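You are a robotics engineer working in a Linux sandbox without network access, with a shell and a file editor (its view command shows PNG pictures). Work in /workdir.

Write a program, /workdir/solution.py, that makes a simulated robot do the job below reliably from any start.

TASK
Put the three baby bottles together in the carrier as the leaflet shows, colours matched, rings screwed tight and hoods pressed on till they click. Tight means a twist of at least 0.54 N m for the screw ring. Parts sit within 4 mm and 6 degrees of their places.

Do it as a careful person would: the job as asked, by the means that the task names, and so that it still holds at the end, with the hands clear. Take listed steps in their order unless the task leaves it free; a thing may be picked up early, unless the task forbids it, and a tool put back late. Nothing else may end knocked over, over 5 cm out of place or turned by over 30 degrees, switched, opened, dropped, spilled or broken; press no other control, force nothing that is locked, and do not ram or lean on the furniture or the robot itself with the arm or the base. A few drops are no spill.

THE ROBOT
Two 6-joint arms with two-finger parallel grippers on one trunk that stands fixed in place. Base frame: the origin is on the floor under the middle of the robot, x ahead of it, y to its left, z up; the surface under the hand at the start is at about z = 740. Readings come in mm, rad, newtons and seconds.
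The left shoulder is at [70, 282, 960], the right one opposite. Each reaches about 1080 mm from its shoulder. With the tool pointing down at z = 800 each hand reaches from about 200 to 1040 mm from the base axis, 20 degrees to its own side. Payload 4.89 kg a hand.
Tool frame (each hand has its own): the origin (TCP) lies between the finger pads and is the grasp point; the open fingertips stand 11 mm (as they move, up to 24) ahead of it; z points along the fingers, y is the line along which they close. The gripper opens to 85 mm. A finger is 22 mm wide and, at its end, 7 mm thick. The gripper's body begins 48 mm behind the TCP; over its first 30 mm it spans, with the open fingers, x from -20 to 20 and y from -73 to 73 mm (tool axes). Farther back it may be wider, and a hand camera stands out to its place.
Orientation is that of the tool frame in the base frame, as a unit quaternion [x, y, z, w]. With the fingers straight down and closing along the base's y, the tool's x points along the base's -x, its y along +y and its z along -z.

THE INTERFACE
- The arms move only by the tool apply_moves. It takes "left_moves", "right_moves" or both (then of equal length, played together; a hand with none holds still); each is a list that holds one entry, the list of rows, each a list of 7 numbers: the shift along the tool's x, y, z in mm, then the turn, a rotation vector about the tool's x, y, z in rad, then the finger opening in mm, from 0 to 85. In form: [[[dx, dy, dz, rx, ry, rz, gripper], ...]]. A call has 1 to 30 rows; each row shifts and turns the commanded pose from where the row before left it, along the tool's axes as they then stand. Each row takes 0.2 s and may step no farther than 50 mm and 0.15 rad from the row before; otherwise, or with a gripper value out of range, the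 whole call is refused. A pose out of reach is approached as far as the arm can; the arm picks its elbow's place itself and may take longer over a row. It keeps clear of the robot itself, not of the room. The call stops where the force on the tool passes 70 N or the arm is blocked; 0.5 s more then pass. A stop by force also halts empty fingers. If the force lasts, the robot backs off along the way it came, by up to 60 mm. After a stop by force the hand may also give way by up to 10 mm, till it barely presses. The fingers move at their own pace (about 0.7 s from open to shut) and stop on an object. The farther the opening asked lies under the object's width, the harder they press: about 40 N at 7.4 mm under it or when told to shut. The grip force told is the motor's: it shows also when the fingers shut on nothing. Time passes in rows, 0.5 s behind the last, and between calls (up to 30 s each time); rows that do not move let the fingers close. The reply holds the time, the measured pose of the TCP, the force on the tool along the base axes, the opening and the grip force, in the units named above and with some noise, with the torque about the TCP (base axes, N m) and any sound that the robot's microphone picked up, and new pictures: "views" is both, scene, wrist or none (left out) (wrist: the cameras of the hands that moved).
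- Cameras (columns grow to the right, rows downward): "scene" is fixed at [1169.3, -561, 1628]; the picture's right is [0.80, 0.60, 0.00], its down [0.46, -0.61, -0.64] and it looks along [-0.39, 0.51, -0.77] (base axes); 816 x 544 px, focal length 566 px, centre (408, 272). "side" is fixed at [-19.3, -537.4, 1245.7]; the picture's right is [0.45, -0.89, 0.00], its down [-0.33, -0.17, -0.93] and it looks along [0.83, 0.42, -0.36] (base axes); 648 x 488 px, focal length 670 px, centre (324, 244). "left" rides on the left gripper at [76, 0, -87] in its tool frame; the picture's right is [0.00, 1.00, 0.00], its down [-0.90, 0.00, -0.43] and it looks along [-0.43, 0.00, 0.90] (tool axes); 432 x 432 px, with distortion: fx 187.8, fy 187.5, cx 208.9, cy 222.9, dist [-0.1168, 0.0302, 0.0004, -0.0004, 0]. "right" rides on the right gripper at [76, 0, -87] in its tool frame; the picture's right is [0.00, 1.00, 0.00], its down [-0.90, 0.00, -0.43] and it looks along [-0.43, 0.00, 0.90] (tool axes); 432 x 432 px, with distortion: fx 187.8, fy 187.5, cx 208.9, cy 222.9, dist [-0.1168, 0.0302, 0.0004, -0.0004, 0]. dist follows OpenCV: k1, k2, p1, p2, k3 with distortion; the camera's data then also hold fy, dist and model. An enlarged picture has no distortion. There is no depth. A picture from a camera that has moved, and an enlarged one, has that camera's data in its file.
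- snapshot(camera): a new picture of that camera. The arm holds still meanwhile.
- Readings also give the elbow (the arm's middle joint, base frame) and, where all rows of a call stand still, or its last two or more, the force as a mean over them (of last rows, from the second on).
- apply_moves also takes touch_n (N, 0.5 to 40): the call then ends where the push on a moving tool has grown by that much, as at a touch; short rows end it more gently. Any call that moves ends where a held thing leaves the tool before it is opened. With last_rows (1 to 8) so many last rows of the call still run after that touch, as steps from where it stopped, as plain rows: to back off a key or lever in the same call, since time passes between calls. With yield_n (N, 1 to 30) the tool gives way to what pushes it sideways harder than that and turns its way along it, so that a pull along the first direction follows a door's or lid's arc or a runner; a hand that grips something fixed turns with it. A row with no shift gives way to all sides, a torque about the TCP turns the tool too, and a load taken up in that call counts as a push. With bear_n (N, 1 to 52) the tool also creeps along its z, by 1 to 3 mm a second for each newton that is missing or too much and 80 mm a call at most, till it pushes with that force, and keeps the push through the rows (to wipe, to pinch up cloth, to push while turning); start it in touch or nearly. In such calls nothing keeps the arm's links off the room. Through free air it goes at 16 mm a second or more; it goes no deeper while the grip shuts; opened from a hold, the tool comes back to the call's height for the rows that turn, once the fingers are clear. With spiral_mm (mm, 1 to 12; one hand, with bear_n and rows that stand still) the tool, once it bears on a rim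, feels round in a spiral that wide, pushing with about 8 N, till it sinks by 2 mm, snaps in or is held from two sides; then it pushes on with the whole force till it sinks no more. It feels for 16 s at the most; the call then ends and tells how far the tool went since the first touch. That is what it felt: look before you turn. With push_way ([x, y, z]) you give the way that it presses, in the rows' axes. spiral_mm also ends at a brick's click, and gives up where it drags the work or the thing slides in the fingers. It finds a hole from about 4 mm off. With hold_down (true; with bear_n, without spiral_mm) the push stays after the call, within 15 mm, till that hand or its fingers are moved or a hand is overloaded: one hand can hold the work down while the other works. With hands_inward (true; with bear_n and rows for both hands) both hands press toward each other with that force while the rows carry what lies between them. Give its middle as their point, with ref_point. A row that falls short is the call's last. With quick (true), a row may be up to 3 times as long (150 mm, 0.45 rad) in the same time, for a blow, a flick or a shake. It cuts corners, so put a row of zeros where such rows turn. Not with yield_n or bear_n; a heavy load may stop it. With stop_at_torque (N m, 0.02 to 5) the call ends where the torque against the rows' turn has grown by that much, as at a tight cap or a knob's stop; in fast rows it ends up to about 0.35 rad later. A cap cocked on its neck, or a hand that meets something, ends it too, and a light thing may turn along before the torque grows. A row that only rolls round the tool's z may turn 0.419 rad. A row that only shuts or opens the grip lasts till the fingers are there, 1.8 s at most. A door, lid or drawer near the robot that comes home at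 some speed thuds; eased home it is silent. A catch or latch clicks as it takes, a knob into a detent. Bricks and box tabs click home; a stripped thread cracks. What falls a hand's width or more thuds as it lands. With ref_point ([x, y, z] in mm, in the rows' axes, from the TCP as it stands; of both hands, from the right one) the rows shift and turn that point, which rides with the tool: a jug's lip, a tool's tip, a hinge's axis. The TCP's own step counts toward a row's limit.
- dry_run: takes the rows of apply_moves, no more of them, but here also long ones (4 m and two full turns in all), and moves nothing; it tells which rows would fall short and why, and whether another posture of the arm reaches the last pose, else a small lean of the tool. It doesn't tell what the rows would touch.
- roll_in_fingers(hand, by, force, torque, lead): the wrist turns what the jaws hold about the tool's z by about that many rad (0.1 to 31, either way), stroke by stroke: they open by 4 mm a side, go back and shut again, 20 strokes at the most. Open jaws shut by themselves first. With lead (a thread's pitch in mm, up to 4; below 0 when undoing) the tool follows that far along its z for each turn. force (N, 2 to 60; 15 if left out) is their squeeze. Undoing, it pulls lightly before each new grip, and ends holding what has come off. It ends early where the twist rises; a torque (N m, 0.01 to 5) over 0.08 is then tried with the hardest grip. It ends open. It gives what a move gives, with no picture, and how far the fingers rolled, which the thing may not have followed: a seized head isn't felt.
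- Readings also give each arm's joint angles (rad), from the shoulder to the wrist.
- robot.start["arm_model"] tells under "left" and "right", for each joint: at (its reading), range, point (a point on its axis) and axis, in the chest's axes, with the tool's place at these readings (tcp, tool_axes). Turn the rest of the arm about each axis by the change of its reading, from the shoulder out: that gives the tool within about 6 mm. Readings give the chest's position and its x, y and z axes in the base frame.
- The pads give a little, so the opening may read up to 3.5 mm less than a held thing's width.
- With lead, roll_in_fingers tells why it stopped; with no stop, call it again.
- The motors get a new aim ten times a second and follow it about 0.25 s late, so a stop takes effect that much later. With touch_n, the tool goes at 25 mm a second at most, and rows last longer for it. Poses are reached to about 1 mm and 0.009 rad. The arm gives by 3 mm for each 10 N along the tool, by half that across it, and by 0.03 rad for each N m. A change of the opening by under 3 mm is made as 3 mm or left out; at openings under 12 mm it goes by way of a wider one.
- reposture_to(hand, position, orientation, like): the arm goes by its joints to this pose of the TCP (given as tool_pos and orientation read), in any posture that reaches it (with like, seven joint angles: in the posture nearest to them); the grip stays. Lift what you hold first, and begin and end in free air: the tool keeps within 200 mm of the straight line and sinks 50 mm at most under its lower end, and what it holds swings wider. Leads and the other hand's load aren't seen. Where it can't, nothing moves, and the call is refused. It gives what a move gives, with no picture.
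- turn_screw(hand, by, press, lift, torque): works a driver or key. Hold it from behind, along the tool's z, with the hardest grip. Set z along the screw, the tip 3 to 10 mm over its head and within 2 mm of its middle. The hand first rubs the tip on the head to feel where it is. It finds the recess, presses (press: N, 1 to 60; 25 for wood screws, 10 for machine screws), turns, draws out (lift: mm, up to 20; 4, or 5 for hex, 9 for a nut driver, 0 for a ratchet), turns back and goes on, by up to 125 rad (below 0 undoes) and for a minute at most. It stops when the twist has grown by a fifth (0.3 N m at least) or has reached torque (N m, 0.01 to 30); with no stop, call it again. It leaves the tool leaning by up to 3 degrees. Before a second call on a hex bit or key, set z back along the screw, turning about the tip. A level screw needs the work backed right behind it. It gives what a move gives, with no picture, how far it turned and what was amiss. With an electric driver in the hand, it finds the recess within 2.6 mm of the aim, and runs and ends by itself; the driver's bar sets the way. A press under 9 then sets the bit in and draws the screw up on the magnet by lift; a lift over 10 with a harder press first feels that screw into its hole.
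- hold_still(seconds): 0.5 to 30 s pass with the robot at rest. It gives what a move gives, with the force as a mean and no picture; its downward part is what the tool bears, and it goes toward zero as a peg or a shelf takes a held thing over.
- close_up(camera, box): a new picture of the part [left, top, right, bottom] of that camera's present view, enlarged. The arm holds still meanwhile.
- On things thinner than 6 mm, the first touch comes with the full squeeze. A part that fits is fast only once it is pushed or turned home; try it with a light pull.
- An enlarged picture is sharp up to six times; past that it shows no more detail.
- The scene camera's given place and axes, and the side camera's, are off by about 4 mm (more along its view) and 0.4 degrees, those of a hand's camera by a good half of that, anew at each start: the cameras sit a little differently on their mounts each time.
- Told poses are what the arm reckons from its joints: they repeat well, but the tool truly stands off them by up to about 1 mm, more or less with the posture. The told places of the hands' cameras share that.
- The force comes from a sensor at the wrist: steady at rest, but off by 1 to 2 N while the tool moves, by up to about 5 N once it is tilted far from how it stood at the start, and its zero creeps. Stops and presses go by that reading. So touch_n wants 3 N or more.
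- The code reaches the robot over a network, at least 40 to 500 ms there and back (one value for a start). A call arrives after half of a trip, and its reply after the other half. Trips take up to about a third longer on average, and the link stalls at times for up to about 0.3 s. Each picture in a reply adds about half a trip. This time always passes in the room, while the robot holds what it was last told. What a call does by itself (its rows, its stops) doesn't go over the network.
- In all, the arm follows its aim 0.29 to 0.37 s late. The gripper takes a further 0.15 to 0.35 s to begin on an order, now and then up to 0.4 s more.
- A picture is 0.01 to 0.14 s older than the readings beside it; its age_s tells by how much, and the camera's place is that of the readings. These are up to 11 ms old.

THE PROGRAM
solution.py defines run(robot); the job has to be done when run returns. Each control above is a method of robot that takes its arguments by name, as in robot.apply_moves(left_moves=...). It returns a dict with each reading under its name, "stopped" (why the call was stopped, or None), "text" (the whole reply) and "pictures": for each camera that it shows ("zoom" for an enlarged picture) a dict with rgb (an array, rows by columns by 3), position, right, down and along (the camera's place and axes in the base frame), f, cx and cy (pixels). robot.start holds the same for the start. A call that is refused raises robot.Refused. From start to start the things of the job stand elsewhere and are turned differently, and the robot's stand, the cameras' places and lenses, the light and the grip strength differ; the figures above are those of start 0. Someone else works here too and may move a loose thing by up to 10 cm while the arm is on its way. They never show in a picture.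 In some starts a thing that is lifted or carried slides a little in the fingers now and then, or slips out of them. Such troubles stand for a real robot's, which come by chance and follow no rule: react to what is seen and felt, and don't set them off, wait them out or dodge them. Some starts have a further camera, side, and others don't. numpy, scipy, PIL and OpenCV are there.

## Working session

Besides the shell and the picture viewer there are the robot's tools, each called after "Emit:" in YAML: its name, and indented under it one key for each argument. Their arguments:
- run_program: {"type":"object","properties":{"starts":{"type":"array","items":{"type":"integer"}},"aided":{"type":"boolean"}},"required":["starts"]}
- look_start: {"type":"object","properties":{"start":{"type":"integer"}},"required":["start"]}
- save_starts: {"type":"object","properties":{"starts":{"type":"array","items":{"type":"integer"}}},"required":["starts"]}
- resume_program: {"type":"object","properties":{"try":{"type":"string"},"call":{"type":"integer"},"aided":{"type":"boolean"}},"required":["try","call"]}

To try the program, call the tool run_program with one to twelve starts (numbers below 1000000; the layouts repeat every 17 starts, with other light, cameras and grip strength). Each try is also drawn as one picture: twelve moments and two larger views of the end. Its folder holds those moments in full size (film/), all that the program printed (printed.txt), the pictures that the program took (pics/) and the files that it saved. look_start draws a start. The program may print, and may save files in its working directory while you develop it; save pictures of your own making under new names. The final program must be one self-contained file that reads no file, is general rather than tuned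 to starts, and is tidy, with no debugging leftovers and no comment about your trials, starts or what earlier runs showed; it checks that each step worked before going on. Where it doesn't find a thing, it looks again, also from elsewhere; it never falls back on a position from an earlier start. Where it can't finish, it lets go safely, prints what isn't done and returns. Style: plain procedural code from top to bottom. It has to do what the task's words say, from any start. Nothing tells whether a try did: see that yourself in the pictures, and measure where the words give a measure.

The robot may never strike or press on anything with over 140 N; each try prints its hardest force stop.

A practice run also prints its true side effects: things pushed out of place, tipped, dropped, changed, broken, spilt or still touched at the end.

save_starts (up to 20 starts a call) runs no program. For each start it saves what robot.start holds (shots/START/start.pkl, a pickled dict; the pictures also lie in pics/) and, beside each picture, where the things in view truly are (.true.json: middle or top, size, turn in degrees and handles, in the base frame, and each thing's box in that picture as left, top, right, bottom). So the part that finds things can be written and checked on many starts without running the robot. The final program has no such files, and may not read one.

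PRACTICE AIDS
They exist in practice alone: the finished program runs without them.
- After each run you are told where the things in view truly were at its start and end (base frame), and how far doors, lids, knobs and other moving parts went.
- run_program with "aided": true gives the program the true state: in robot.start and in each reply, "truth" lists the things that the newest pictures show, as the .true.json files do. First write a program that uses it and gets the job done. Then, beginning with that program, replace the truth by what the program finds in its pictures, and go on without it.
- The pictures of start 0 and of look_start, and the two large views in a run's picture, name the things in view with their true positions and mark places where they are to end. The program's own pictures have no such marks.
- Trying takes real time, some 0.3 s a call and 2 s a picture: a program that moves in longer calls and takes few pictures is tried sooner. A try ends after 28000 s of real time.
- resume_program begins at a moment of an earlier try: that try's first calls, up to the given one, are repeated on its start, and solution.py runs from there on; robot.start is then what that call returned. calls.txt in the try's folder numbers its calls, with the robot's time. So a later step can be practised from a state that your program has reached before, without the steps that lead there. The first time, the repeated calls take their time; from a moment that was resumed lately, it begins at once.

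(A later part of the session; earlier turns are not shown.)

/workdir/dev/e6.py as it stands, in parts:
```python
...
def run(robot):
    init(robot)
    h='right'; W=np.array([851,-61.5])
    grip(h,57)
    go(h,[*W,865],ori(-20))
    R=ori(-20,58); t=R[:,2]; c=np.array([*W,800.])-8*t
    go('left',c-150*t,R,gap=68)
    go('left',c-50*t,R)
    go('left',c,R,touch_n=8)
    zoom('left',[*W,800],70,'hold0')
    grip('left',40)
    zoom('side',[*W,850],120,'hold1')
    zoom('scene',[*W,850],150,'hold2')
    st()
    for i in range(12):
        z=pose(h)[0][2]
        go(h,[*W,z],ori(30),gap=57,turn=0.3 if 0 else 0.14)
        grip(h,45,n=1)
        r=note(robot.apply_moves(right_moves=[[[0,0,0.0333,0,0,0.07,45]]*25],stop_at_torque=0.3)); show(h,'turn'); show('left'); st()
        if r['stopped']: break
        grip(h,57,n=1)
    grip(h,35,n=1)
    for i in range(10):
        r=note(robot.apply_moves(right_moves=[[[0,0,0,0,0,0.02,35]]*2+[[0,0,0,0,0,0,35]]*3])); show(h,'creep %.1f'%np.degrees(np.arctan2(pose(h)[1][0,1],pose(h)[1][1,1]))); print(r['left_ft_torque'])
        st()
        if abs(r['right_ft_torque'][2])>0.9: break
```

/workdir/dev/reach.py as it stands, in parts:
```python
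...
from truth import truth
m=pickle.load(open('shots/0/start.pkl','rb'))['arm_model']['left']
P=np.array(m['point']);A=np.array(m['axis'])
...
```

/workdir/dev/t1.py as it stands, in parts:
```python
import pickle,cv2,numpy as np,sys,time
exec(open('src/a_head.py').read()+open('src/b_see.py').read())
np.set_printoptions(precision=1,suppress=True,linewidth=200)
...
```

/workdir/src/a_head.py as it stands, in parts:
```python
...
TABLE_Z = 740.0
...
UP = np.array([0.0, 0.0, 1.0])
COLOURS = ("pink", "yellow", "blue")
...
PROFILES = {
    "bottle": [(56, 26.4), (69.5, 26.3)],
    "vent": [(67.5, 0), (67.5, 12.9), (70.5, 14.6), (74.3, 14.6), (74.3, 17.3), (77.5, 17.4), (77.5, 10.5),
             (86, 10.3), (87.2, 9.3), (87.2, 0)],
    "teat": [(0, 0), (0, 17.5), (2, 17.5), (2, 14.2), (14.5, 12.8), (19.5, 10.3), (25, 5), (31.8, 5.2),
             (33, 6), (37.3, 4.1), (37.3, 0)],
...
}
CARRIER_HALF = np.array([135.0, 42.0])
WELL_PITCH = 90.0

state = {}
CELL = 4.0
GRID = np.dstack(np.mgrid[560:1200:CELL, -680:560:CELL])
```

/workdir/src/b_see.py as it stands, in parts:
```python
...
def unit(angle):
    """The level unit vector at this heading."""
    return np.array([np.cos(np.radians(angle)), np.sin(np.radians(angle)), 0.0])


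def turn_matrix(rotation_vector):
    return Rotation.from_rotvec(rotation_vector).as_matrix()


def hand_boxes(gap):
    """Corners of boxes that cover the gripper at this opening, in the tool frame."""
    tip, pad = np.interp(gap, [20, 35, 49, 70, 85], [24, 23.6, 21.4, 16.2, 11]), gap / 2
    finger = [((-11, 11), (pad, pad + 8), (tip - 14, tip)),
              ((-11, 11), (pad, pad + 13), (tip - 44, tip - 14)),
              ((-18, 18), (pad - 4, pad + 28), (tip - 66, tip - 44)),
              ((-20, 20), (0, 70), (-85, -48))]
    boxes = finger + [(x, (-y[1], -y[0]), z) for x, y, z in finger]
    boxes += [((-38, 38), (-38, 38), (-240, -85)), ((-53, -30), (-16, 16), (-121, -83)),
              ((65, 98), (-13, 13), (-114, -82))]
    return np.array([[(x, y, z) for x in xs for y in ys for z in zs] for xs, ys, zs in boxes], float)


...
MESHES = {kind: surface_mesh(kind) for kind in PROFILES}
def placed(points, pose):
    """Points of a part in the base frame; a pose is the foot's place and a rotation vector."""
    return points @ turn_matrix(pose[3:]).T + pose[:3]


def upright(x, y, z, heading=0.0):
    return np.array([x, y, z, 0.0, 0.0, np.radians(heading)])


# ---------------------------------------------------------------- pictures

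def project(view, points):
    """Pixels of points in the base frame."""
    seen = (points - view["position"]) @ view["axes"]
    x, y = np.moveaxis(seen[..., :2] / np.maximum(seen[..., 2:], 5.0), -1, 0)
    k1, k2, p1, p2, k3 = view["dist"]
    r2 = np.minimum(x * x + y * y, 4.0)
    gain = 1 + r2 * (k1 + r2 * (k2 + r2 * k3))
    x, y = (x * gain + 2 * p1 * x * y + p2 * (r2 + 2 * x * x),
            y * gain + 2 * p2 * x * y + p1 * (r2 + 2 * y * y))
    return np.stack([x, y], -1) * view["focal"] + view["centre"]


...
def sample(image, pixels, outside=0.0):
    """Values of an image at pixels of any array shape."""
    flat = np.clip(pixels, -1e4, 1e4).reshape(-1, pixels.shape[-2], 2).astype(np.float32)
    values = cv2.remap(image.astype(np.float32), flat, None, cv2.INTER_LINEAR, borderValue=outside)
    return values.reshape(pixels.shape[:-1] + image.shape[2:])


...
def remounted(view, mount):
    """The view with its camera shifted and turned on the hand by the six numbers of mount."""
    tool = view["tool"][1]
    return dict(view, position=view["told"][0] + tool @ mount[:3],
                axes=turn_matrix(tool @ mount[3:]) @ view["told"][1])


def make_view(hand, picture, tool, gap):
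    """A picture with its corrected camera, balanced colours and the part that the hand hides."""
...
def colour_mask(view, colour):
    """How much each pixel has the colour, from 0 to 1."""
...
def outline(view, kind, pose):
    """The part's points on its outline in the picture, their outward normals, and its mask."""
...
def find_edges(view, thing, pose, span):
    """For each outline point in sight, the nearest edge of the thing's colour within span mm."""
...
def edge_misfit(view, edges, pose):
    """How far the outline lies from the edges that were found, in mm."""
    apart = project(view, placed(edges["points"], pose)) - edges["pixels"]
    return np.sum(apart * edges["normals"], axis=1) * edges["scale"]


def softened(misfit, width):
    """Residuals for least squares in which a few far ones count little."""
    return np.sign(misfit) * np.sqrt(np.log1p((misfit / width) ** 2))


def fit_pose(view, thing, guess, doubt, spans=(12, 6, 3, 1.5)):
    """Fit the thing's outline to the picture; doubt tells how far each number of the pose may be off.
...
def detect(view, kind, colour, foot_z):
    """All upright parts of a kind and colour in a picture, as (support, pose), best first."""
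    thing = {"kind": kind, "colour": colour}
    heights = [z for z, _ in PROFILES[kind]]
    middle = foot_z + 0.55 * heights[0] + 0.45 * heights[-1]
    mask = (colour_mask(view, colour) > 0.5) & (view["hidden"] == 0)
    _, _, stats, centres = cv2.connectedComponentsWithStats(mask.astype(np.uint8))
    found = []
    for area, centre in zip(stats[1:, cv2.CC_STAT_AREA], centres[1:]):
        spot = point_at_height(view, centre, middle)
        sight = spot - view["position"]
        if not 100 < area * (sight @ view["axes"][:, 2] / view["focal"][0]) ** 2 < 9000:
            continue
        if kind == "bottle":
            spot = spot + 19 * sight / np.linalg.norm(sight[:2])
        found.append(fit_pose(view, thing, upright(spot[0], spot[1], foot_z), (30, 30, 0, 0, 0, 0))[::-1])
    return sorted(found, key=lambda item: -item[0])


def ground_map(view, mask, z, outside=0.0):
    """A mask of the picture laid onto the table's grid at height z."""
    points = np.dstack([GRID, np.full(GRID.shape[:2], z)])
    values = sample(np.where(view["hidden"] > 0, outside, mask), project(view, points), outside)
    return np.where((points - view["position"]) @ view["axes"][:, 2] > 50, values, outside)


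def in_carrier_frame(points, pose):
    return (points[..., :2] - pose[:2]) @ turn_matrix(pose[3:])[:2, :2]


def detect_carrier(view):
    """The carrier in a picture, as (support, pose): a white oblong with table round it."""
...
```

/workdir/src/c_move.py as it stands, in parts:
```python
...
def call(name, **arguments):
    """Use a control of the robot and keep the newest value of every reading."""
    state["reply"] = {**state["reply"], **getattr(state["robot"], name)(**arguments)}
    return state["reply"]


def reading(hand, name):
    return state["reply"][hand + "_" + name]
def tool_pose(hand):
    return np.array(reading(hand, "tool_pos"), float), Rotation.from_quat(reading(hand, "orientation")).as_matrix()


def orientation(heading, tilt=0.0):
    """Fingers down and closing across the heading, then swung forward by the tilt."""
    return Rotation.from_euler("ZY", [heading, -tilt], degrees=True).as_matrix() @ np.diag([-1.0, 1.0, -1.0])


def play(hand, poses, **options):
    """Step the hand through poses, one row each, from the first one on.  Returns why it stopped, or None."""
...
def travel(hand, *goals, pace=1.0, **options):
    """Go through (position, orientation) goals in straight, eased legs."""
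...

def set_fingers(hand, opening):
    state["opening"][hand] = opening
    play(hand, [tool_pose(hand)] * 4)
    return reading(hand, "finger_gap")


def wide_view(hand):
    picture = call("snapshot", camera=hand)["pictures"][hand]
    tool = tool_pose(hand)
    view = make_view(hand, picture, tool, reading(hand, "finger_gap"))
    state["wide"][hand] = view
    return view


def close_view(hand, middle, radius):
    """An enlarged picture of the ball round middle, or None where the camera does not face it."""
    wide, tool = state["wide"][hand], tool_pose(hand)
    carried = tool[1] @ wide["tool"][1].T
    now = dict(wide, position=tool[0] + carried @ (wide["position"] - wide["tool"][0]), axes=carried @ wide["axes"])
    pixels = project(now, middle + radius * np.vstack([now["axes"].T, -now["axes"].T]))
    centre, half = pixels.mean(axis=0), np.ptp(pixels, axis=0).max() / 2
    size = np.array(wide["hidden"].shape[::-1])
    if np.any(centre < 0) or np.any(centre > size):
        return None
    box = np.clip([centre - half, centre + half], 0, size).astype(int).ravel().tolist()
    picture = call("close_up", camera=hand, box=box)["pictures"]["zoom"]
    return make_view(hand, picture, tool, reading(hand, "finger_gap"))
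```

```bash
cd /workdir; python3 - <<'E'
s=open('src/a_head.py').read()
a=s.index('CARRIER_HALF')
s=s[:a]+'''CARRIER_HALF = np.array([135.0, 42.0])
WELL_PITCH = 90.0

# The room that each part takes up, as stacked discs (radius, top above its foot).
BULK = {
    "bottle": [(26.5, 78), (17.5, 100)],
    "vent": [(17.5, 78), (10.5, 88)],
    "teat": [(17.5, 3), (14, 20), (6, 39)],
    "ring": [(25, 21)],
    "hood": [(24.5, 46)],
    "carrier": [(0, 34)],
    "rack": [(40, 66)],
}

# Height of each part's foot over the table: as it lies ready, and in the finished bottle.
READY = {"bottle": 0, "vent": 11, "teat": 0, "ring": 0, "hood": 0}
SEATED = {"bottle": 6, "vent": 31, "teat": 109, "ring": 97, "hood": 110}

# How each part is held.  The part's axis crosses the tool's axis at "depth", the fingertips reach
# "beyond" that and stay "above" its foot; the fingers go from "open" to "shut" and stop at "width".
GRIPS = {
    "bottle": dict(depth=15, beyond=8.6, above=82.6, open=58, shut=25, width=(31, 39), tilts=range(10, 41, 5)),
    "vent": dict(depth=15, beyond=8.6, above=70, open=46, shut=27, width=(31, 38), tilts=range(20, 56, 5)),
    "teat": dict(depth=16, beyond=8, above=4.2, open=44, shut=22.5, width=(19, 30), tilts=range(0, 41, 5)),
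    "ring": dict(depth=19.2, beyond=2.2, above=4, open=62, shut=40, width=(45, 52), tilts=range(0, 26, 5)),
    "hood": dict(depth=16, beyond=7, above=17, open=64, shut=36, width=(39, 50), tilts=range(0, 36, 5)),
    "body": dict(depth=8, beyond=13, above=38, open=68, shut=40, width=(47, 55), tilts=[58]),
}

THREAD_PITCH = 3.0
TIGHT = 0.70  # N m, with some margin over the twist that counts as tight
WELL_REACH = {"left": 985.0, "right": 872.0}  # how far from its base each arm can work at a well
WRIST_MAX_Y = 400.0  # the wall on the left
CARRY_Z = TABLE_Z + 205
LOOK_Z = TABLE_Z + 225

# Places (x, y, heading, tilt) to look from.  The first three also serve to calibrate the camera.
VANTAGES = {
    "left": [(770, 220, 0, 0), (770, 220, -65, 0), (770, 220, 65, 0), (900, 220, 0, 25), (700, 20, -15, 15),
             (700, 300, 15, 15), (860, 80, -35, 20), (880, 360, 25, 25)],
    "right": [(790, -340, 0, 0), (790, -340, -65, 0), (790, -340, 65, 0), (700, -110, 10, 15), (890, -330, 0, 15),
              (700, -480, -10, 15), (860, -130, 35, 15), (860, -520, -20, 15)],
}
PARKED = {"left": np.array([660.0, 320.0, 1000.0]), "right": np.array([670.0, -400.0, 1000.0])}

# A grid of cells over the table top.
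CELL = 4.0
GRID = np.dstack(np.mgrid[560:1200:CELL, -680:560:CELL])

state = {}


class Trouble(Exception):
    """A step did not go as it should."""
'''
open('src/a_head.py','w').write(s)
s=open('src/c_move.py').read()
s=s.replace('''    return state["reply"]


def reading''','''    state["heard"] += "".join(line for line in state["reply"]["text"].splitlines() if "heard" in line)
    return state["reply"]


def reading''',1)
s=s.replace('''def set_fingers''','''def feel_down(hand, distance, force=5.0, step=5.0):
    """Go straight down by the distance, or until something is touched.  Returns whether it was."""
    origin, axes = tool_pose(hand)
    depths = np.linspace(0, distance, int(np.ceil(abs(distance) / step)) + 1)
    return play(hand, [(origin - UP * depth, axes) for depth in depths], touch_n=force) is not None


def rise(hand, distance):
    origin, axes = tool_pose(hand)
    return travel(hand, (origin + UP * distance, axes))


def twist(hand, centre, angle, step, **options):
    """Turn the hand clockwise about the upright line through centre, following the thread down."""
    origin, axes = tool_pose(hand)
    poses = []
    for turned in np.linspace(0, angle, int(np.ceil(abs(angle) / step)) + 1):
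        turn = turn_matrix(-UP * turned)
        poses.append((centre + turn @ (origin - centre) - UP * THREAD_PITCH * turned / (2 * np.pi), turn @ axes))
    return play(hand, poses, **options)


def set_fingers''')
s=s[:s.index('def wide_view')].rstrip()+'\n'
open('src/c_move.py','w').write(s)
E
cat > src/d_plan.py <<'E'


# ---------------------------------------------------------------- reach and clearance

def arm_base(hand):
    return np.array(state["robot"].start["arm_model"][hand]["point"][0]) + reading("chest", "position", " ")


def reach_to_spare(hand, position, axes):
    """How much farther the elbow could stretch with the tool at this pose."""
    wrist = position - 242 * axes[:, 2]
    out = wrist - arm_base(hand)
    aside = np.arcsin(min(1.0, 134 / np.hypot(out[0], out[1]))) * (1 if hand == "left" else -1)
    plane_normal = unit(np.degrees(np.arctan2(out[1], out[0]) + aside) + 90)
    last_link = np.cross(axes[:, 2], plane_normal)
    forearm_end = out - 100 * last_link / np.linalg.norm(last_link)
    stretch = np.linalg.norm(forearm_end - plane_normal * (forearm_end @ plane_normal))
    return min(817 - stretch, WRIST_MAX_Y + 20 - wrist[1])


def hand_points(gap):
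    """Points all through the front of the hand, in the tool frame."""
    points = []
    for box in hand_boxes(gap):
        low, high = np.maximum(box.min(axis=0), -130), box.max(axis=0)
        spans = [np.linspace(a, b, int((b - a) / 14) + 2) for a, b in zip(low, high)]
        points.append(np.stack(np.meshgrid(*spans), -1).reshape(-1, 3))
    return np.vstack(points)


def side_distance(points, kind, pose):
    """Level distance of points from a part's axis, or from the carrier's rectangle."""
    if kind == "carrier":
        return np.linalg.norm(np.maximum(abs(in_carrier_frame(points, pose)) - CARRIER_HALF, 0), axis=-1)
    return np.linalg.norm(points[..., :2] - pose[:2], axis=-1)


def gaps_to_things(points, apart_from=None):
    """For each disc of each thing on the table: how far the points are beside it, and above it."""
    beside, above = [], []
    for thing in state["things"]:
        if thing["pose"] is not None and thing is not apart_from:
            distance = side_distance(points, thing["kind"], thing["pose"])
            for radius, top in BULK[thing["kind"]]:
                beside.append(distance - radius)
                above.append(points[..., 2] - thing["pose"][2] - top)
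    return np.reshape(beside, (-1, *points.shape[:-1])), np.reshape(above, (-1, *points.shape[:-1]))


def grip_pose(grip, foot, heading, tilt):
    """The tool's pose when it holds an upright part whose foot is at this place."""
    axes, lean = orientation(heading, tilt), np.radians(tilt)
    height = grip["above"] + grip["beyond"] * np.cos(lean) + 11 * np.sin(lean)
    return foot[:3] + UP * height - grip["depth"] * axes[:, 2], axes


def best_heading(hand, grip, foot, tilt, thing, around=None, spread=90):
    """(cost, heading) of the roomiest way to hold a part at a place; a cost of 1000 or more is no way."""
    if around is None:
        out = foot[:3] - arm_base(hand)
        around = np.degrees(np.arctan2(out[1], out[0]))
    points, options = hand_points(grip["open"]), []
    for turn in np.arange(-spread, spread + 1, 6):
        position, axes = grip_pose(grip, foot, around + turn, tilt)
        spare = reach_to_spare(hand, np.append(position[:2], max(position[2], CARRY_Z)), axes)
        beside, above = gaps_to_things(points @ axes.T + position, thing)
        clear = np.maximum(beside, above).min(axis=1)
        cost = 0.3 * np.sum(np.maximum(0, 14 - clear) ** 2) + 0.03 * max(0, 40 - spare) ** 2
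        cost += 1000 * (spare < 6 or clear.min() < 1.5) + 0.1 * abs(turn) + 0.3 * tilt
        options.append((cost, around + turn))
    return min(options)


def plan_grip(hand, thing, goal):
    """(cost, heading, tilt) for taking a thing so that it can be set down upright at the goal."""
    grip, options = GRIPS[thing["kind"]], []
    for tilt in grip["tilts"]:
        cost, heading = best_heading(hand, grip, thing["pose"], tilt, thing)
        options.append((cost + best_heading(hand, grip, goal, tilt, thing)[0], heading, tilt))
    return min(options)


def held_pose(hand):
    """The pose of what the hand holds."""
    (position, axes), (foot, axis) = tool_pose(hand), state["held"][hand]["in_hand"]
    return np.append(position + axes @ foot, turn_onto(UP, axes @ axis))


def note_in_hand(hand, thing, pose):
    position, axes = tool_pose(hand)
    thing["in_hand"] = axes.T @ (pose[:3] - position), axes.T @ turn_matrix(pose[3:])[:, 2]
    thing["pose"], state["held"][hand] = None, thing


def move_over(hand, position, axes):
    """Go to a pose, high enough for the hand and its load to pass over everything on the way."""
    origin, first = tool_pose(hand)
    points, thing = hand_points(state["opening"][hand]), state["held"][hand]
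    if thing:
        rim = np.array([BULK[thing["kind"]][0][0] * unit(angle) for angle in range(0, 360, 45)])
        points = np.vstack([points, (placed(rim, held_pose(hand)) - origin) @ first])
    turn, height = Rotation.from_matrix(first.T @ axes).as_rotvec(), 0.0
    for share in np.linspace(0, 1, int(np.linalg.norm(position - origin) / 20 + np.linalg.norm(turn) * 6) + 2):
        spot = np.append(origin[:2] + share * (position - origin)[:2], 0.0)
        beside, above = gaps_to_things(points @ (first @ turn_matrix(share * turn)).T + spot)
        height = max(height, 11 - np.min(above[beside < 18], initial=11))
    goals = [(np.append(origin[:2], height), first)] if height > origin[2] + 2 else []
    goals += [(np.append(position[:2], height), axes)] if height > position[2] + 2 else []
    stopped = travel(hand, *goals, (position, axes), pace=0.7 if thing else 1.0)
    if stopped:
        raise Trouble(f"the {hand} hand was stopped on its way: {stopped}")
    if np.linalg.norm(tool_pose(hand)[0] - position) > 6:
        raise Trouble(f"the {hand} hand fell short of its goal")


def park(hand):
    move_over(hand, PARKED[hand], orientation(0))


# ---------------------------------------------------------------- finding things

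def wide_view(hand):
    picture = call("snapshot", camera=hand)["pictures"][hand]
    state["wide"][hand] = make_view(hand, picture, tool_pose(hand), reading(hand, "finger_gap"))
    return state["wide"][hand]


def middle_of(kind, pose):
    return placed(UP * (PROFILES[kind][0][0] + PROFILES[kind][-1][0]) / 2, pose)


def close_view(hand, middle, radius=42.0):
    """An enlarged picture of the ball round middle."""
    wide, tool = state["wide"][hand], tool_pose(hand)
    carried = tool[1] @ wide["tool"][1].T
    now = dict(wide, position=tool[0] + carried @ (wide["position"] - wide["tool"][0]), axes=carried @ wide["axes"])
    pixels = project(now, middle + radius * np.vstack([now["axes"].T, -now["axes"].T]))
    size = np.array(wide["hidden"].shape[::-1])
    centre, half = np.clip(pixels.mean(axis=0), 0, size), max(np.ptp(pixels, axis=0).max() / 2, 16)
    box = np.clip([centre - half, centre + half], 0, size).astype(int).ravel().tolist()
    picture = call("close_up", camera=hand, box=box)["pictures"]["zoom"]
    return make_view(hand, picture, tool, reading(hand, "finger_gap"))


def look_at(hand, thing, pose, doubt=(15, 15, 0, 0, 0, 0)):
    """Fit a thing near a pose in a new close view.  Returns its pose and the support for it."""
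    view = close_view(hand, middle_of(thing["kind"], pose))
    load = state["held"][hand]
    if load and load is not thing:
        view["hidden"] |= cv2.dilate(outline(view, load["kind"], held_pose(hand))[2], np.ones((7, 7), np.uint8))
    return fit_pose(view, thing, pose, doubt)


def looks_hollow(view, kind, pose):
    """Whether the middle of the part's top is dark, as a ring's is and a hood's is not."""
    value = view["hsv"][..., 2]
    top = np.array([6 * unit(angle) + UP * PROFILES[kind][-1][0] for angle in range(0, 360, 40)])
    bright = np.percentile(value[outline(view, kind, pose)[2] > 0], 80)
    return np.median(sample(value, project(view, placed(top, pose)))) < 0.58 * bright


def things(kind, colour=None):
    return [thing for thing in state["things"] if thing["kind"] == kind and colour in (None, thing["colour"])]


def is_loose(thing):
    return thing["kind"] in READY and not thing["seat"] and all(thing is not t for t in state["held"].values())


def note_sighting(view, group, pose):
    """Give a pose that was seen to the thing of a group of like things that it must belong to."""
    def unlikeness(thing):
        if thing["pose"] is None:
            return 30.0
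        pixel = project(view, middle_of(thing["kind"], thing["pose"]))[None]
        gone = sample(colour_mask(view, thing["colour"]) + view["hidden"], pixel, outside=1.0)[0] < 0.3
        return min(np.linalg.norm(thing["pose"][:2] - pose[:2]), 31.0 if gone or len(group) == 1 else np.inf)

    thing = min(group, key=unlikeness)
    if unlikeness(thing) > 31:
        return None
    thing["pose"] = pose
    return thing


def take_stock(hand, recheck=False):
    """Note the loose parts and the bare table in a wide picture.  Returns the close views it took."""
    view, sightings = wide_view(hand), []
    state["bare"] |= ground_map(view, colour_mask(view, "table"), TABLE_Z) > 0.5
    for kind, colour in dict.fromkeys((t["kind"], t["colour"]) for t in state["things"] if is_loose(t)):
        group = [thing for thing in things(kind, colour) if is_loose(thing)]
        for support, pose in detect(view, kind, colour, TABLE_Z + READY[kind]):
            known = any(t["pose"] is not None and np.linalg.norm(t["pose"][:2] - pose[:2]) < 8 for t in group)
            if support < 0.45 or (known and not recheck):
                continue
            close = close_view(hand, middle_of(kind, pose))
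            fitted, support = fit_pose(close, group[0], pose, (15, 15, 2 * recheck, 0, 0, 0))
            if support < 0.75 or (kind in ("ring", "hood") and looks_hollow(close, kind, fitted) != (kind == "ring")):
                continue
            thing = note_sighting(view, group, upright(*fitted[:2], pose[2]))
            if thing and kind != "vent":
                sightings.append((thing, close, find_edges(close, thing, fitted, 1.5), fitted))
    return sightings


def calibrate(hand):
    """Work out how the camera sits on the hand, from the same parts seen at three headings."""
    sightings = []
    for x, y, heading, tilt in VANTAGES[hand][:3]:
        move_over(hand, np.array([x, y, LOOK_Z - 20]), orientation(heading, tilt))
        sightings += take_stock(hand, recheck=True)
    sightings = [s for s in sightings if s[2] and np.linalg.norm(s[3][:2] - s[0]["pose"][:2]) < 15]
    seen = list({id(s[0]): s[0] for s in sightings}.values())
    if len(sightings) < len(seen) + 3:
        raise Trouble(f"the {hand} camera sees too little to be calibrated")
    doubt = np.repeat([2.5, 0.004], 3)

    def poses(numbers):
        return {id(t): t["pose"] + np.append(shift, np.zeros(4)) for t, shift in zip(seen, numbers[6:].reshape(-1, 2))}

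    def residuals(numbers):
        now = poses(numbers)
        misfit = [edge_misfit(remounted(view, numbers[:6] * doubt), edges, now[id(thing)])
                  for thing, view, edges, _ in sightings]
        return np.append(softened(np.concatenate(misfit), 0.6), numbers[:6])

    best = least_squares(residuals, np.zeros(6 + 2 * len(seen)), method="lm").x
    state["mount"][hand], fitted = best[:6] * doubt, poses(best)
    for thing in seen:
        thing["pose"] = fitted[id(thing)]


def note_carrier(pose):
    """Give the carrier a new pose, and with it everything that stands in it."""
    carrier = things("carrier")[0]
    for thing in state["things"]:
        if thing["seat"]:
            thing["pose"][:2] = placed(np.append(in_carrier_frame(thing["pose"], carrier["pose"]), 0), pose)[:2]
    carrier["pose"] = pose


def read_tags(view, pose):
    """Note which well has which colour, if all three tags on the carrier's front can be read."""
    wells = {}
    for along in (-WELL_PITCH, 0.0, WELL_PITCH):
        patch = np.array([(along + dx, -CARRIER_HALF[1], 17 + dz) for dx in (-10, 0, 10) for dz in (-3, 0, 3)])
        for colour in COLOURS:
            if sample(colour_mask(view, colour), project(view, placed(patch, pose))).mean() > 0.5:
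                wells[colour] = along
    if len(set(wells.values())) == 3:
        state["wells"] = wells


def look_around(hand, found, near=None):
    """Look from one vantage after another, the nearest to a place first, until found() is true."""
    near = tool_pose(hand)[0] if near is None else near
    for x, y, heading, tilt in sorted(VANTAGES[hand], key=lambda v: np.hypot(v[0] - near[0], v[1] - near[1])):
        if found():
            break
        move_over(hand, np.array([x, y, LOOK_Z]), orientation(heading, tilt))
        take_stock(hand)
    return found()


def find_carrier(hand):
    """Find the carrier and its tags, looking from its front."""
    side = 1 if hand == "left" else -1
    for x, y, heading in ((680, -70, 0), (650, 0, -20 * side), (740, -140, 10), (780, -70, -30 * side), (620, -70, 0)):
        move_over(hand, np.array([x, y, LOOK_Z]), orientation(heading, 15))
        take_stock(hand)
        support, pose = detect_carrier(state["wide"][hand])
        if support > 0.55:
            note_carrier(pose)
            read_tags(state["wide"][hand], pose)
            if state["wells"]:
                return
    raise Trouble("the carrier or its colour tags cannot be seen")


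def refit_carrier(hand):
    """Measure the carrier from where the hand is; if it is not where it stood, look for it."""
    carrier = things("carrier")[0]
    pose, support = fit_pose(wide_view(hand), carrier, carrier["pose"], (15, 15, 0, 0, 0, 0.1), (12, 6, 3, 2))
    if support < 0.5:
        find_carrier(hand)
        raise Trouble("the carrier had been moved")
    note_carrier(pose)


def refit_bottle(hand, colour):
    """Measure a bottle that stands in the carrier; if it is not where it stood, look for the carrier."""
    bottle = things("bottle", colour)[0]
    pose, support = look_at(hand, bottle, bottle["pose"])
    if support < 0.55:
        find_carrier(hand)
        raise Trouble(f"the {colour} bottle was not where it had stood")
    shift = pose[:2] - bottle["pose"][:2]
    for thing in state["things"]:
        if thing["seat"] == colour:
            thing["pose"][:2] += shift
E
cat > src/e_job.py <<'E'


# ---------------------------------------------------------------- taking and setting down

def close_on(hand, thing, grip, heading, tilt, hover=55.0):
    """Come down round a thing, checking its place on the way, and shut the fingers on it."""
    name = f"{thing['colour']} {thing['kind']}"
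    position, axes = grip_pose(grip, thing["pose"], heading, tilt)
    state["opening"][hand], planned = grip["open"], thing["pose"].copy()
    move_over(hand, position + UP * hover, axes)
    if not thing["seat"]:
        take_stock(hand)
    pose, support = look_at(hand, thing, thing["pose"])
    if support < 0.55:
        forget(hand, thing)
        raise Trouble(f"the {name} is not where it was")
    thing["pose"] = pose
    position = grip_pose(grip, pose, heading, tilt)[0]
    beside, above = gaps_to_things(hand_points(grip["open"]) @ axes.T + position, thing)
    if np.linalg.norm(pose[:2] - planned[:2]) > 12 or np.maximum(beside, above).min() < 0.5:
        raise Trouble(f"things have moved round the {name}")
    travel(hand, (position + UP * (hover - 10), axes))
    touched = feel_down(hand, tool_pose(hand)[0][2] - position[2])
    pose, support = look_at(hand, thing, pose, (8, 8, 0, 0, 0, 0) if tilt < 56 else (1, 1, 0, 0, 0, 0))
    if (touched and tool_pose(hand)[0][2] > position[2] + 2) or support < 0.5 or np.linalg.norm(pose[:2] - thing["pose"][:2]) > 4:
        rise(hand, hover)
        raise Trouble(f"the fingers did not get round the {name}")
    if not grip["width"][0] < set_fingers(hand, grip["shut"]) < grip["width"][1]:
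        set_fingers(hand, grip["open"])
        rise(hand, hover)
        raise Trouble(f"the fingers did not shut on the {name}")


def forget(hand, thing):
    """Make sure that a thing which was not at its place is looked for."""
    if thing["seat"]:
        find_carrier(hand)
    else:
        thing["last_seen"], thing["pose"] = thing["pose"], None


def pick_up(hand, thing, heading, tilt):
    grip = GRIPS[thing["kind"]]
    close_on(hand, thing, grip, heading, tilt)
    pose, support = look_at(hand, thing, thing["pose"], (5, 5, 0, 0, 0, 0))
    if support < 0.45:
        set_fingers(hand, grip["open"])
        rise(hand, 55)
        raise Trouble(f"the {thing['colour']} {thing['kind']} is not between the fingers")
    thing["tilt"] = tilt
    note_in_hand(hand, thing, pose)


def check_load(hand):
    """See that the hand still holds its part, and how, for it may have slid or slipped out."""
    thing, expected = state["held"][hand], held_pose(hand)
    view = close_view(hand, middle_of(thing["kind"], expected))
    pose, support = fit_pose(view, thing, expected, (0.3, 0.3, 0, 0, 0, 0), (3, 1.5))
    if support < 0.7 or np.linalg.norm(pose - expected) > 0.7:
        pose, support = fit_pose(view, thing, expected, (6, 6, 6, 0.1, 0.1, 0))
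    if support > 0.45 and reading(hand, "finger_gap") > GRIPS[thing["kind"]]["width"][0] - 2:
        note_in_hand(hand, thing, pose)
        return
    state["held"][hand], thing["last_seen"] = None, expected
    set_fingers(hand, GRIPS[thing["kind"]]["open"])
    raise Trouble(f"the {thing['colour']} {thing['kind']} slipped out of the fingers")


def setting_pose(hand, foot, heading):
    """The tool's pose at which the part in the hand stands upright with its foot at this place."""
    thing = state["held"][hand]
    axes = orientation(heading, thing["tilt"])
    axes = turn_matrix(turn_onto(axes @ thing["in_hand"][1], UP)) @ axes
    return foot[:3] - axes @ thing["in_hand"][0], axes


def let_go(hand, clear):
    """Open the fingers and draw the hand up.  Returns the part and the pose at which it was left."""
    thing, pose = state["held"][hand], held_pose(hand)
    set_fingers(hand, GRIPS[thing["kind"]]["open"])
    state["held"][hand] = None
    rise(hand, clear)
    return thing, upright(*pose[:3])


def free_spot(hand, near, keep_clear=()):
    """The nearest bare place on the table with room all round, away from the carrier and its front."""
    room = cv2.distanceTransform(state["bare"].astype(np.uint8), cv2.DIST_L2, 5) * CELL
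    points = np.dstack([GRID, np.full(room.shape, TABLE_Z)])
    room = np.minimum(room, gaps_to_things(points)[0].min(axis=0) - 15)
    for pose in (things("carrier")[0]["pose"], *keep_clear):
        if pose is not None:
            for forward in (0, 80, 150):
                front = np.append(placed(np.array([0.0, -forward, 0.0]), pose), pose[3:])
                room = np.minimum(room, side_distance(points, "carrier", front) - 10)
    reach = np.linalg.norm(GRID - arm_base(hand)[:2], axis=-1)
    cost = np.linalg.norm(GRID - near[:2], axis=-1) + 20 * np.maximum(0, 48 - room)
    cost += 20 * np.maximum(0, reach - 840) + 20 * np.maximum(0, GRID[..., 1] - 350)
    return upright(*GRID.reshape(-1, 2)[cost.argmin()], TABLE_Z)


def put_down(hand, spot):
    """Stand the part in the hand on the table."""
    thing = state["held"][hand]
    heading = best_heading(hand, GRIPS[thing["kind"]], spot, thing["tilt"], thing)[1]
    move_over(hand, *setting_pose(hand, spot[:3] + UP * 25, heading))
    check_load(hand)
    travel(hand, setting_pose(hand, spot[:3] + UP * 15, heading))
    feel_down(hand, 17, step=2.5)
    thing["pose"] = upright(*let_go(hand, 55)[1][:2], TABLE_Z)


def bring_into_hand(hand, thing, goal):
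    """Find a loose thing and pick it up with a grip that also fits at the goal."""
    if state["held"][hand] is thing:
        check_load(hand)
        return
    if not look_around(hand, lambda: thing["pose"] is not None, thing.get("last_seen")):
        raise Trouble(f"the {thing['colour']} {thing['kind']} cannot be found")
    cost, heading, tilt = plan_grip(hand, thing, goal)
    if cost >= 1000:
        raise Trouble(f"there is no room to take the {thing['colour']} {thing['kind']}")
    pick_up(hand, thing, heading, tilt)


def persist(step, *arguments, attempts=6):
    """Do a step, trying again as long as it runs into trouble and attempts are left."""
    for left in reversed(range(attempts)):
        try:
            return step(*arguments)
        except Trouble as trouble:
            if not left:
                raise
            print(f"Trying again: {trouble}.")


def set_aside(thing, keep_clear=()):
    hand = "right" if thing["kind"] in ("ring", "hood") else "left"
    near = next(p for p in (thing["pose"], thing.get("last_seen"), tool_pose(hand)[0]) if p is not None)
    spot = free_spot(hand, near, keep_clear)
    bring_into_hand(hand, thing, spot)
    put_down(hand, spot)
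    park(hand)


# ---------------------------------------------------------------- the carrier

def well_place(pose, along):
    return placed(np.array([along, 0.0, SEATED["bottle"]]), pose)


def out_of_reach(pose):
    """By how much the farthest well lies beyond where both hands can work at it."""
    return max(np.linalg.norm((well_place(pose, along) - arm_base(hand))[:2]) - limit
               for hand, limit in WELL_REACH.items() for along in (-WELL_PITCH, WELL_PITCH))


def plan_carrier():
    """The best pose within reach to slide the carrier to, and the loose parts that are in its way."""
    start = things("carrier")[0]["pose"]
    parts = [thing for thing in state["things"] if is_loose(thing) and thing["pose"] is not None and thing["kind"] != "vent"]
    spots = np.array([thing["pose"][:3] for thing in parts])
    radii = np.array([BULK[thing["kind"]][0][0] for thing in parts])
    floor = state["bare"] | (side_distance(GRID, "carrier", start) < 25)
    for spot in spots:
        floor |= side_distance(GRID, "part", spot) < 50
    room = cv2.distanceTransform(floor.astype(np.uint8), cv2.DIST_L2, 5) * CELL
    options = []
    for dx in range(-180, 41, 10):
        for dy in range(-100, 101, 10):
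            for turn in range(-24, 25, 4):
                goal = start + upright(dx, dy, 0, turn)
                if out_of_reach(goal) > 0 or abs(np.degrees(goal[5]) + 90) > 22:
                    continue
                way = np.linspace(start, goal, 6)[1:]
                rim = np.array([placed(MESHES["carrier"][1], pose)[:, :2] for pose in way])
                if sample(room, ((rim - GRID[0, 0]) / CELL)[..., ::-1]).min() < 10:
                    continue
                gaps = np.array([side_distance(spots, "carrier", pose) - radii for pose in way])
                blocking = (gaps.min(axis=0) < 7) | (gaps[-1] < 18)
                cost = 0.3 * np.hypot(dx, dy) + 0.4 * abs(turn) + 0.3 * abs(np.degrees(goal[5]) + 90)
                cost += np.sum(np.where(blocking, 60, np.maximum(0, 40 - gaps[-1])))
                options.append((cost, goal, [thing for thing, hit in zip(parts, blocking) if hit]))
    if not options:
        raise Trouble("there is no room for the carrier within reach")
    return min(options, key=lambda option: option[0])[1:]


def wall_grip(pose, height):
    """The tool's pose across the front wall of the carrier's middle well."""
    return placed(np.array([0.0, -34.5, height]), pose), orientation(np.degrees(pose[5]) + 180)


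def draw_carrier_near():
    """Slide the empty carrier to where both hands reach all of its wells."""
    carrier = things("carrier")[0]
    find_carrier("right")
    if out_of_reach(carrier["pose"]) < 6:
        return
    goal, in_the_way = plan_carrier()
    for thing in in_the_way:
        if thing["kind"] in ("bottle", "teat"):
            park("right")
        persist(set_aside, thing, np.linspace(carrier["pose"], goal, 3))
    state["opening"]["right"] = 32
    move_over("right", *wall_grip(carrier["pose"], 110))
    take_stock("right")
    refit_carrier("right")
    goal, in_the_way = plan_carrier()
    if in_the_way:
        raise Trouble("something is in the carrier's way")
    travel("right", wall_grip(carrier["pose"], 72))
    touched = feel_down("right", 34)
    refit_carrier_near = fit_pose(wide_view("right"), carrier, carrier["pose"], (3, 3, 0, 0, 0, 0.02), (6, 3, 2))
    gripped = not touched and refit_carrier_near[1] > 0.45 and 11 < set_fingers("right", 3) < 20
    if gripped:
        rise("right", 3)
        travel("right", wall_grip(goal, 41), pace=0.35)
        feel_down("right", 3.5, step=1.5)
        note_carrier(goal)
    set_fingers("right", 32)
    rise("right", 70)
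    find_carrier("right")
    if out_of_reach(carrier["pose"]) > 8:
        raise Trouble("the carrier is not yet within reach")


# ---------------------------------------------------------------- the bottles

def seat_of(kind, colour):
    """Where the foot of this part of the bottle belongs."""
    if kind == "bottle":
        return upright(*well_place(things("carrier")[0]["pose"], state["wells"][colour]))
    return upright(*things("bottle", colour)[0]["pose"][:2], TABLE_Z + SEATED[kind])


def part_for(hand, kind, colour):
    """The part for this bottle: the one of its colour, or else the handiest of three like ones."""
    if (kind, colour) not in state["chosen"]:
        group = things(kind, colour) or [t for t in things(kind) if is_loose(t)]
        look_around(hand, lambda: any(t["pose"] is not None for t in group))
        state["chosen"][kind, colour] = min(
            group, key=lambda t: np.inf if t["pose"] is None else plan_grip(hand, t, seat_of(kind, colour))[0])
    return state["chosen"][kind, colour]


def press_down(hand, force, rows):
    """Options for a call in which the hand bears straight down with a force."""
    return dict(bear_n=force, push_way=(tool_pose(hand)[1].T @ -UP).tolist())


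def fit_part(hand, kind, colour):
    """Bring a part to its seat on the bottle of this colour, push it home and check that it sits there."""
    thing = part_for(hand, kind, colour)
    bring_into_hand(hand, thing, seat_of(kind, colour))
    seat = seat_of(kind, colour)
    heading = best_heading(hand, GRIPS[kind], seat, thing["tilt"], thing)[1]
    beside, above = gaps_to_things(seat[:3])
    hover = 12 - above[beside < 1].min()
    move_over(hand, *setting_pose(hand, seat[:3] + UP * hover, heading))
    check_load(hand)
    if kind == "bottle":
        refit_carrier(hand)
    else:
        refit_bottle(hand, colour)
    seat = seat_of(kind, colour)
    for _ in range(2):
        travel(hand, setting_pose(hand, seat[:3] + UP * (hover - 4), heading))
    slack = {"bottle": 3, "vent": 9, "teat": 12, "ring": 11, "hood": 5}[kind]
    if not feel_down(hand, hover - 4 - slack - 3):
        feel_down(hand, slack + 4.5, step=1.5)
    if held_pose(hand)[2] > seat[2] + slack:
        rise(hand, seat[2] + hover - held_pose(hand)[2])
        raise Trouble(f"the {kind} did not go down onto its seat")
    if kind == "ring":
        twist(hand, seat[:3], np.radians(70), 0.12, **press_down(hand, 8, 0))
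    if kind == "hood":
        state["heard"] = ""
        play(hand, [tool_pose(hand)] * 8, **press_down(hand, 35, 0))
    left_at = let_go(hand, max(hover, 55))[1]
    expected = upright(*seat[:2], max(left_at[2], seat[2]) if kind == "ring" else seat[2])
    pose, support = look_at(hand, thing, expected, (5, 5, 0, 0, 0, 0))
    thing["pose"] = pose
    if support < 0.5 or np.linalg.norm(pose[:2] - seat[:2]) > 4:
        thing["pose"] = left_at
        raise Trouble(f"the {kind} of the {colour} bottle does not sit in its place")
    thing["seat"] = colour


def ring_torque(zero):
    """The twist on the right hand about the upright, at rest."""
    play("right", [tool_pose("right")] * 3)
    return reading("right", "ft_torque")[2] - zero


def screw_tight(ring, heading):
    """Turn the ring stroke by stroke about a heading of the right hand, until it is tight."""
    grip, half = GRIPS["ring"], 48.0
    close_on("right", ring, grip, heading + half, 0)
    start = ring["pose"][2]
    for _ in range(9):
        zero = reading("right", "ft_torque")[2]
        turned_from = tool_pose("right")[1]
        twist("right", ring["pose"][:3], np.radians(2 * half - 12), 0.05, stop_at_torque=0.2)
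        torque = ring_torque(zero)
        for _ in range(8):
            if not 0.08 < torque < TIGHT:
                break
            twist("right", ring["pose"][:3], min(0.045, (TIGHT + 0.08 - torque) / 7), 0.03)
            torque = ring_torque(zero)
        turned = np.linalg.norm(Rotation.from_matrix(turned_from.T @ tool_pose("right")[1]).as_rotvec())
        ring["pose"][2] = max(ring["pose"][2] - THREAD_PITCH * turned / (2 * np.pi), TABLE_Z + SEATED["ring"])
        set_fingers("right", 58)
        if torque >= TIGHT:
            break
        travel("right", grip_pose(grip, ring["pose"], heading + half, 0), pace=1.2)
        set_fingers("right", grip["shut"] - 3)
    set_fingers("right", grip["open"])
    rise("right", 70)
    return torque


def tighten(colour):
    """Hold the bottle with the left hand and screw its ring tight with the right one."""
    bottle, ring = things("bottle", colour)[0], things("ring", colour)[0]
    across = np.degrees(things("carrier")[0]["pose"][5]) + 90
    cost, heading = best_heading("left", GRIPS["body"], bottle["pose"], 58, bottle, across, 18)
    if cost >= 1000:
        raise Trouble(f"there is no room to hold the {colour} bottle")
    close_on("left", bottle, GRIPS["body"], heading, 58, hover=115.0)
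    try:
        ring["pose"][:2] = bottle["pose"][:2]
        above = grip_pose(GRIPS["ring"], ring["pose"], heading + 48, 0)
        move_over("right", above[0] + UP * 100 + unit(heading - 90) * 100, above[1])
        torque = screw_tight(ring, heading)
    finally:
        park("right")
        set_fingers("left", GRIPS["body"]["open"])
        rise("left", 115)
    if torque < TIGHT:
        raise Trouble(f"the {colour} ring does not come tight")


def run(robot):
    parts = [(kind, colour) for kind in ("bottle", "ring", "hood") for colour in COLOURS]
    parts += [("teat", "latex"), ("vent", "green")] * 3 + [("carrier", "white")]
    state.update(robot=robot, reply=dict(robot.start), heard="", gains={}, wide={}, wells={}, chosen={},
                 mount={hand: np.zeros(6) for hand in PARKED}, opening=dict.fromkeys(PARKED, 85.0),
                 held=dict.fromkeys(PARKED), bare=np.zeros(GRID.shape[:2], bool),
                 things=[dict(kind=kind, colour=colour, pose=None, seat=None) for kind, colour in parts])
    for hand, kinds in (("left", ("bottle", "teat", "vent")), ("right", ("ring", "hood"))):
        persist(calibrate, hand, attempts=2)
        look_around(hand, lambda: all(t["pose"] is not None for kind in kinds for t in things(kind)))
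        park(hand)
    state["things"] += [dict(vent, kind="rack") for vent in things("vent")]
    persist(draw_carrier_near, attempts=4)
    park("right")
    order = sorted(COLOURS, key=lambda colour: -state["wells"][colour])
    for kind in ("bottle", "vent", "teat"):
        for colour in order:
            persist(fit_part, "left", kind, colour)
    park("left")
    for colour in order[::-1]:
        persist(fit_part, "right", "ring", colour)
    park("right")
    for colour in order:
        persist(tighten, colour, attempts=3)
    park("left")
    for colour in order[::-1]:
        persist(fit_part, "right", "hood", colour)
    park("right")
E
python3 - <<'E'
s=open('/workdir/src/b_see.py').read()
s=s.replace('''def hand_boxes''','''def turn_onto(a, b):
    """The rotation vector of the shortest turn from one unit vector to another."""
    axis = np.cross(a, b)
    size = np.linalg.norm(axis)
    return axis * np.arctan2(size, a @ b) / max(size, 1e-9)


def hand_boxes''')
s=s.replace('''        if not 100 < area * (sight @ view["axes"][:, 2] / view["focal"][0]) ** 2 < 9000:
            continue''','''        size = area * (sight @ view["axes"][:, 2] / view["focal"][0]) ** 2
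        if not 100 < size < 9000 or np.linalg.norm(sight) > 400:
            continue''')
open('/workdir/src/b_see.py','w').write(s)
s=open('/workdir/src/d_plan.py').read()
s=s.replace('''reading("chest", "position", " ")''','''state["reply"]["chest position"]''')
open('/workdir/src/d_plan.py','w').write(s)
E
```

```text
(no output)
```

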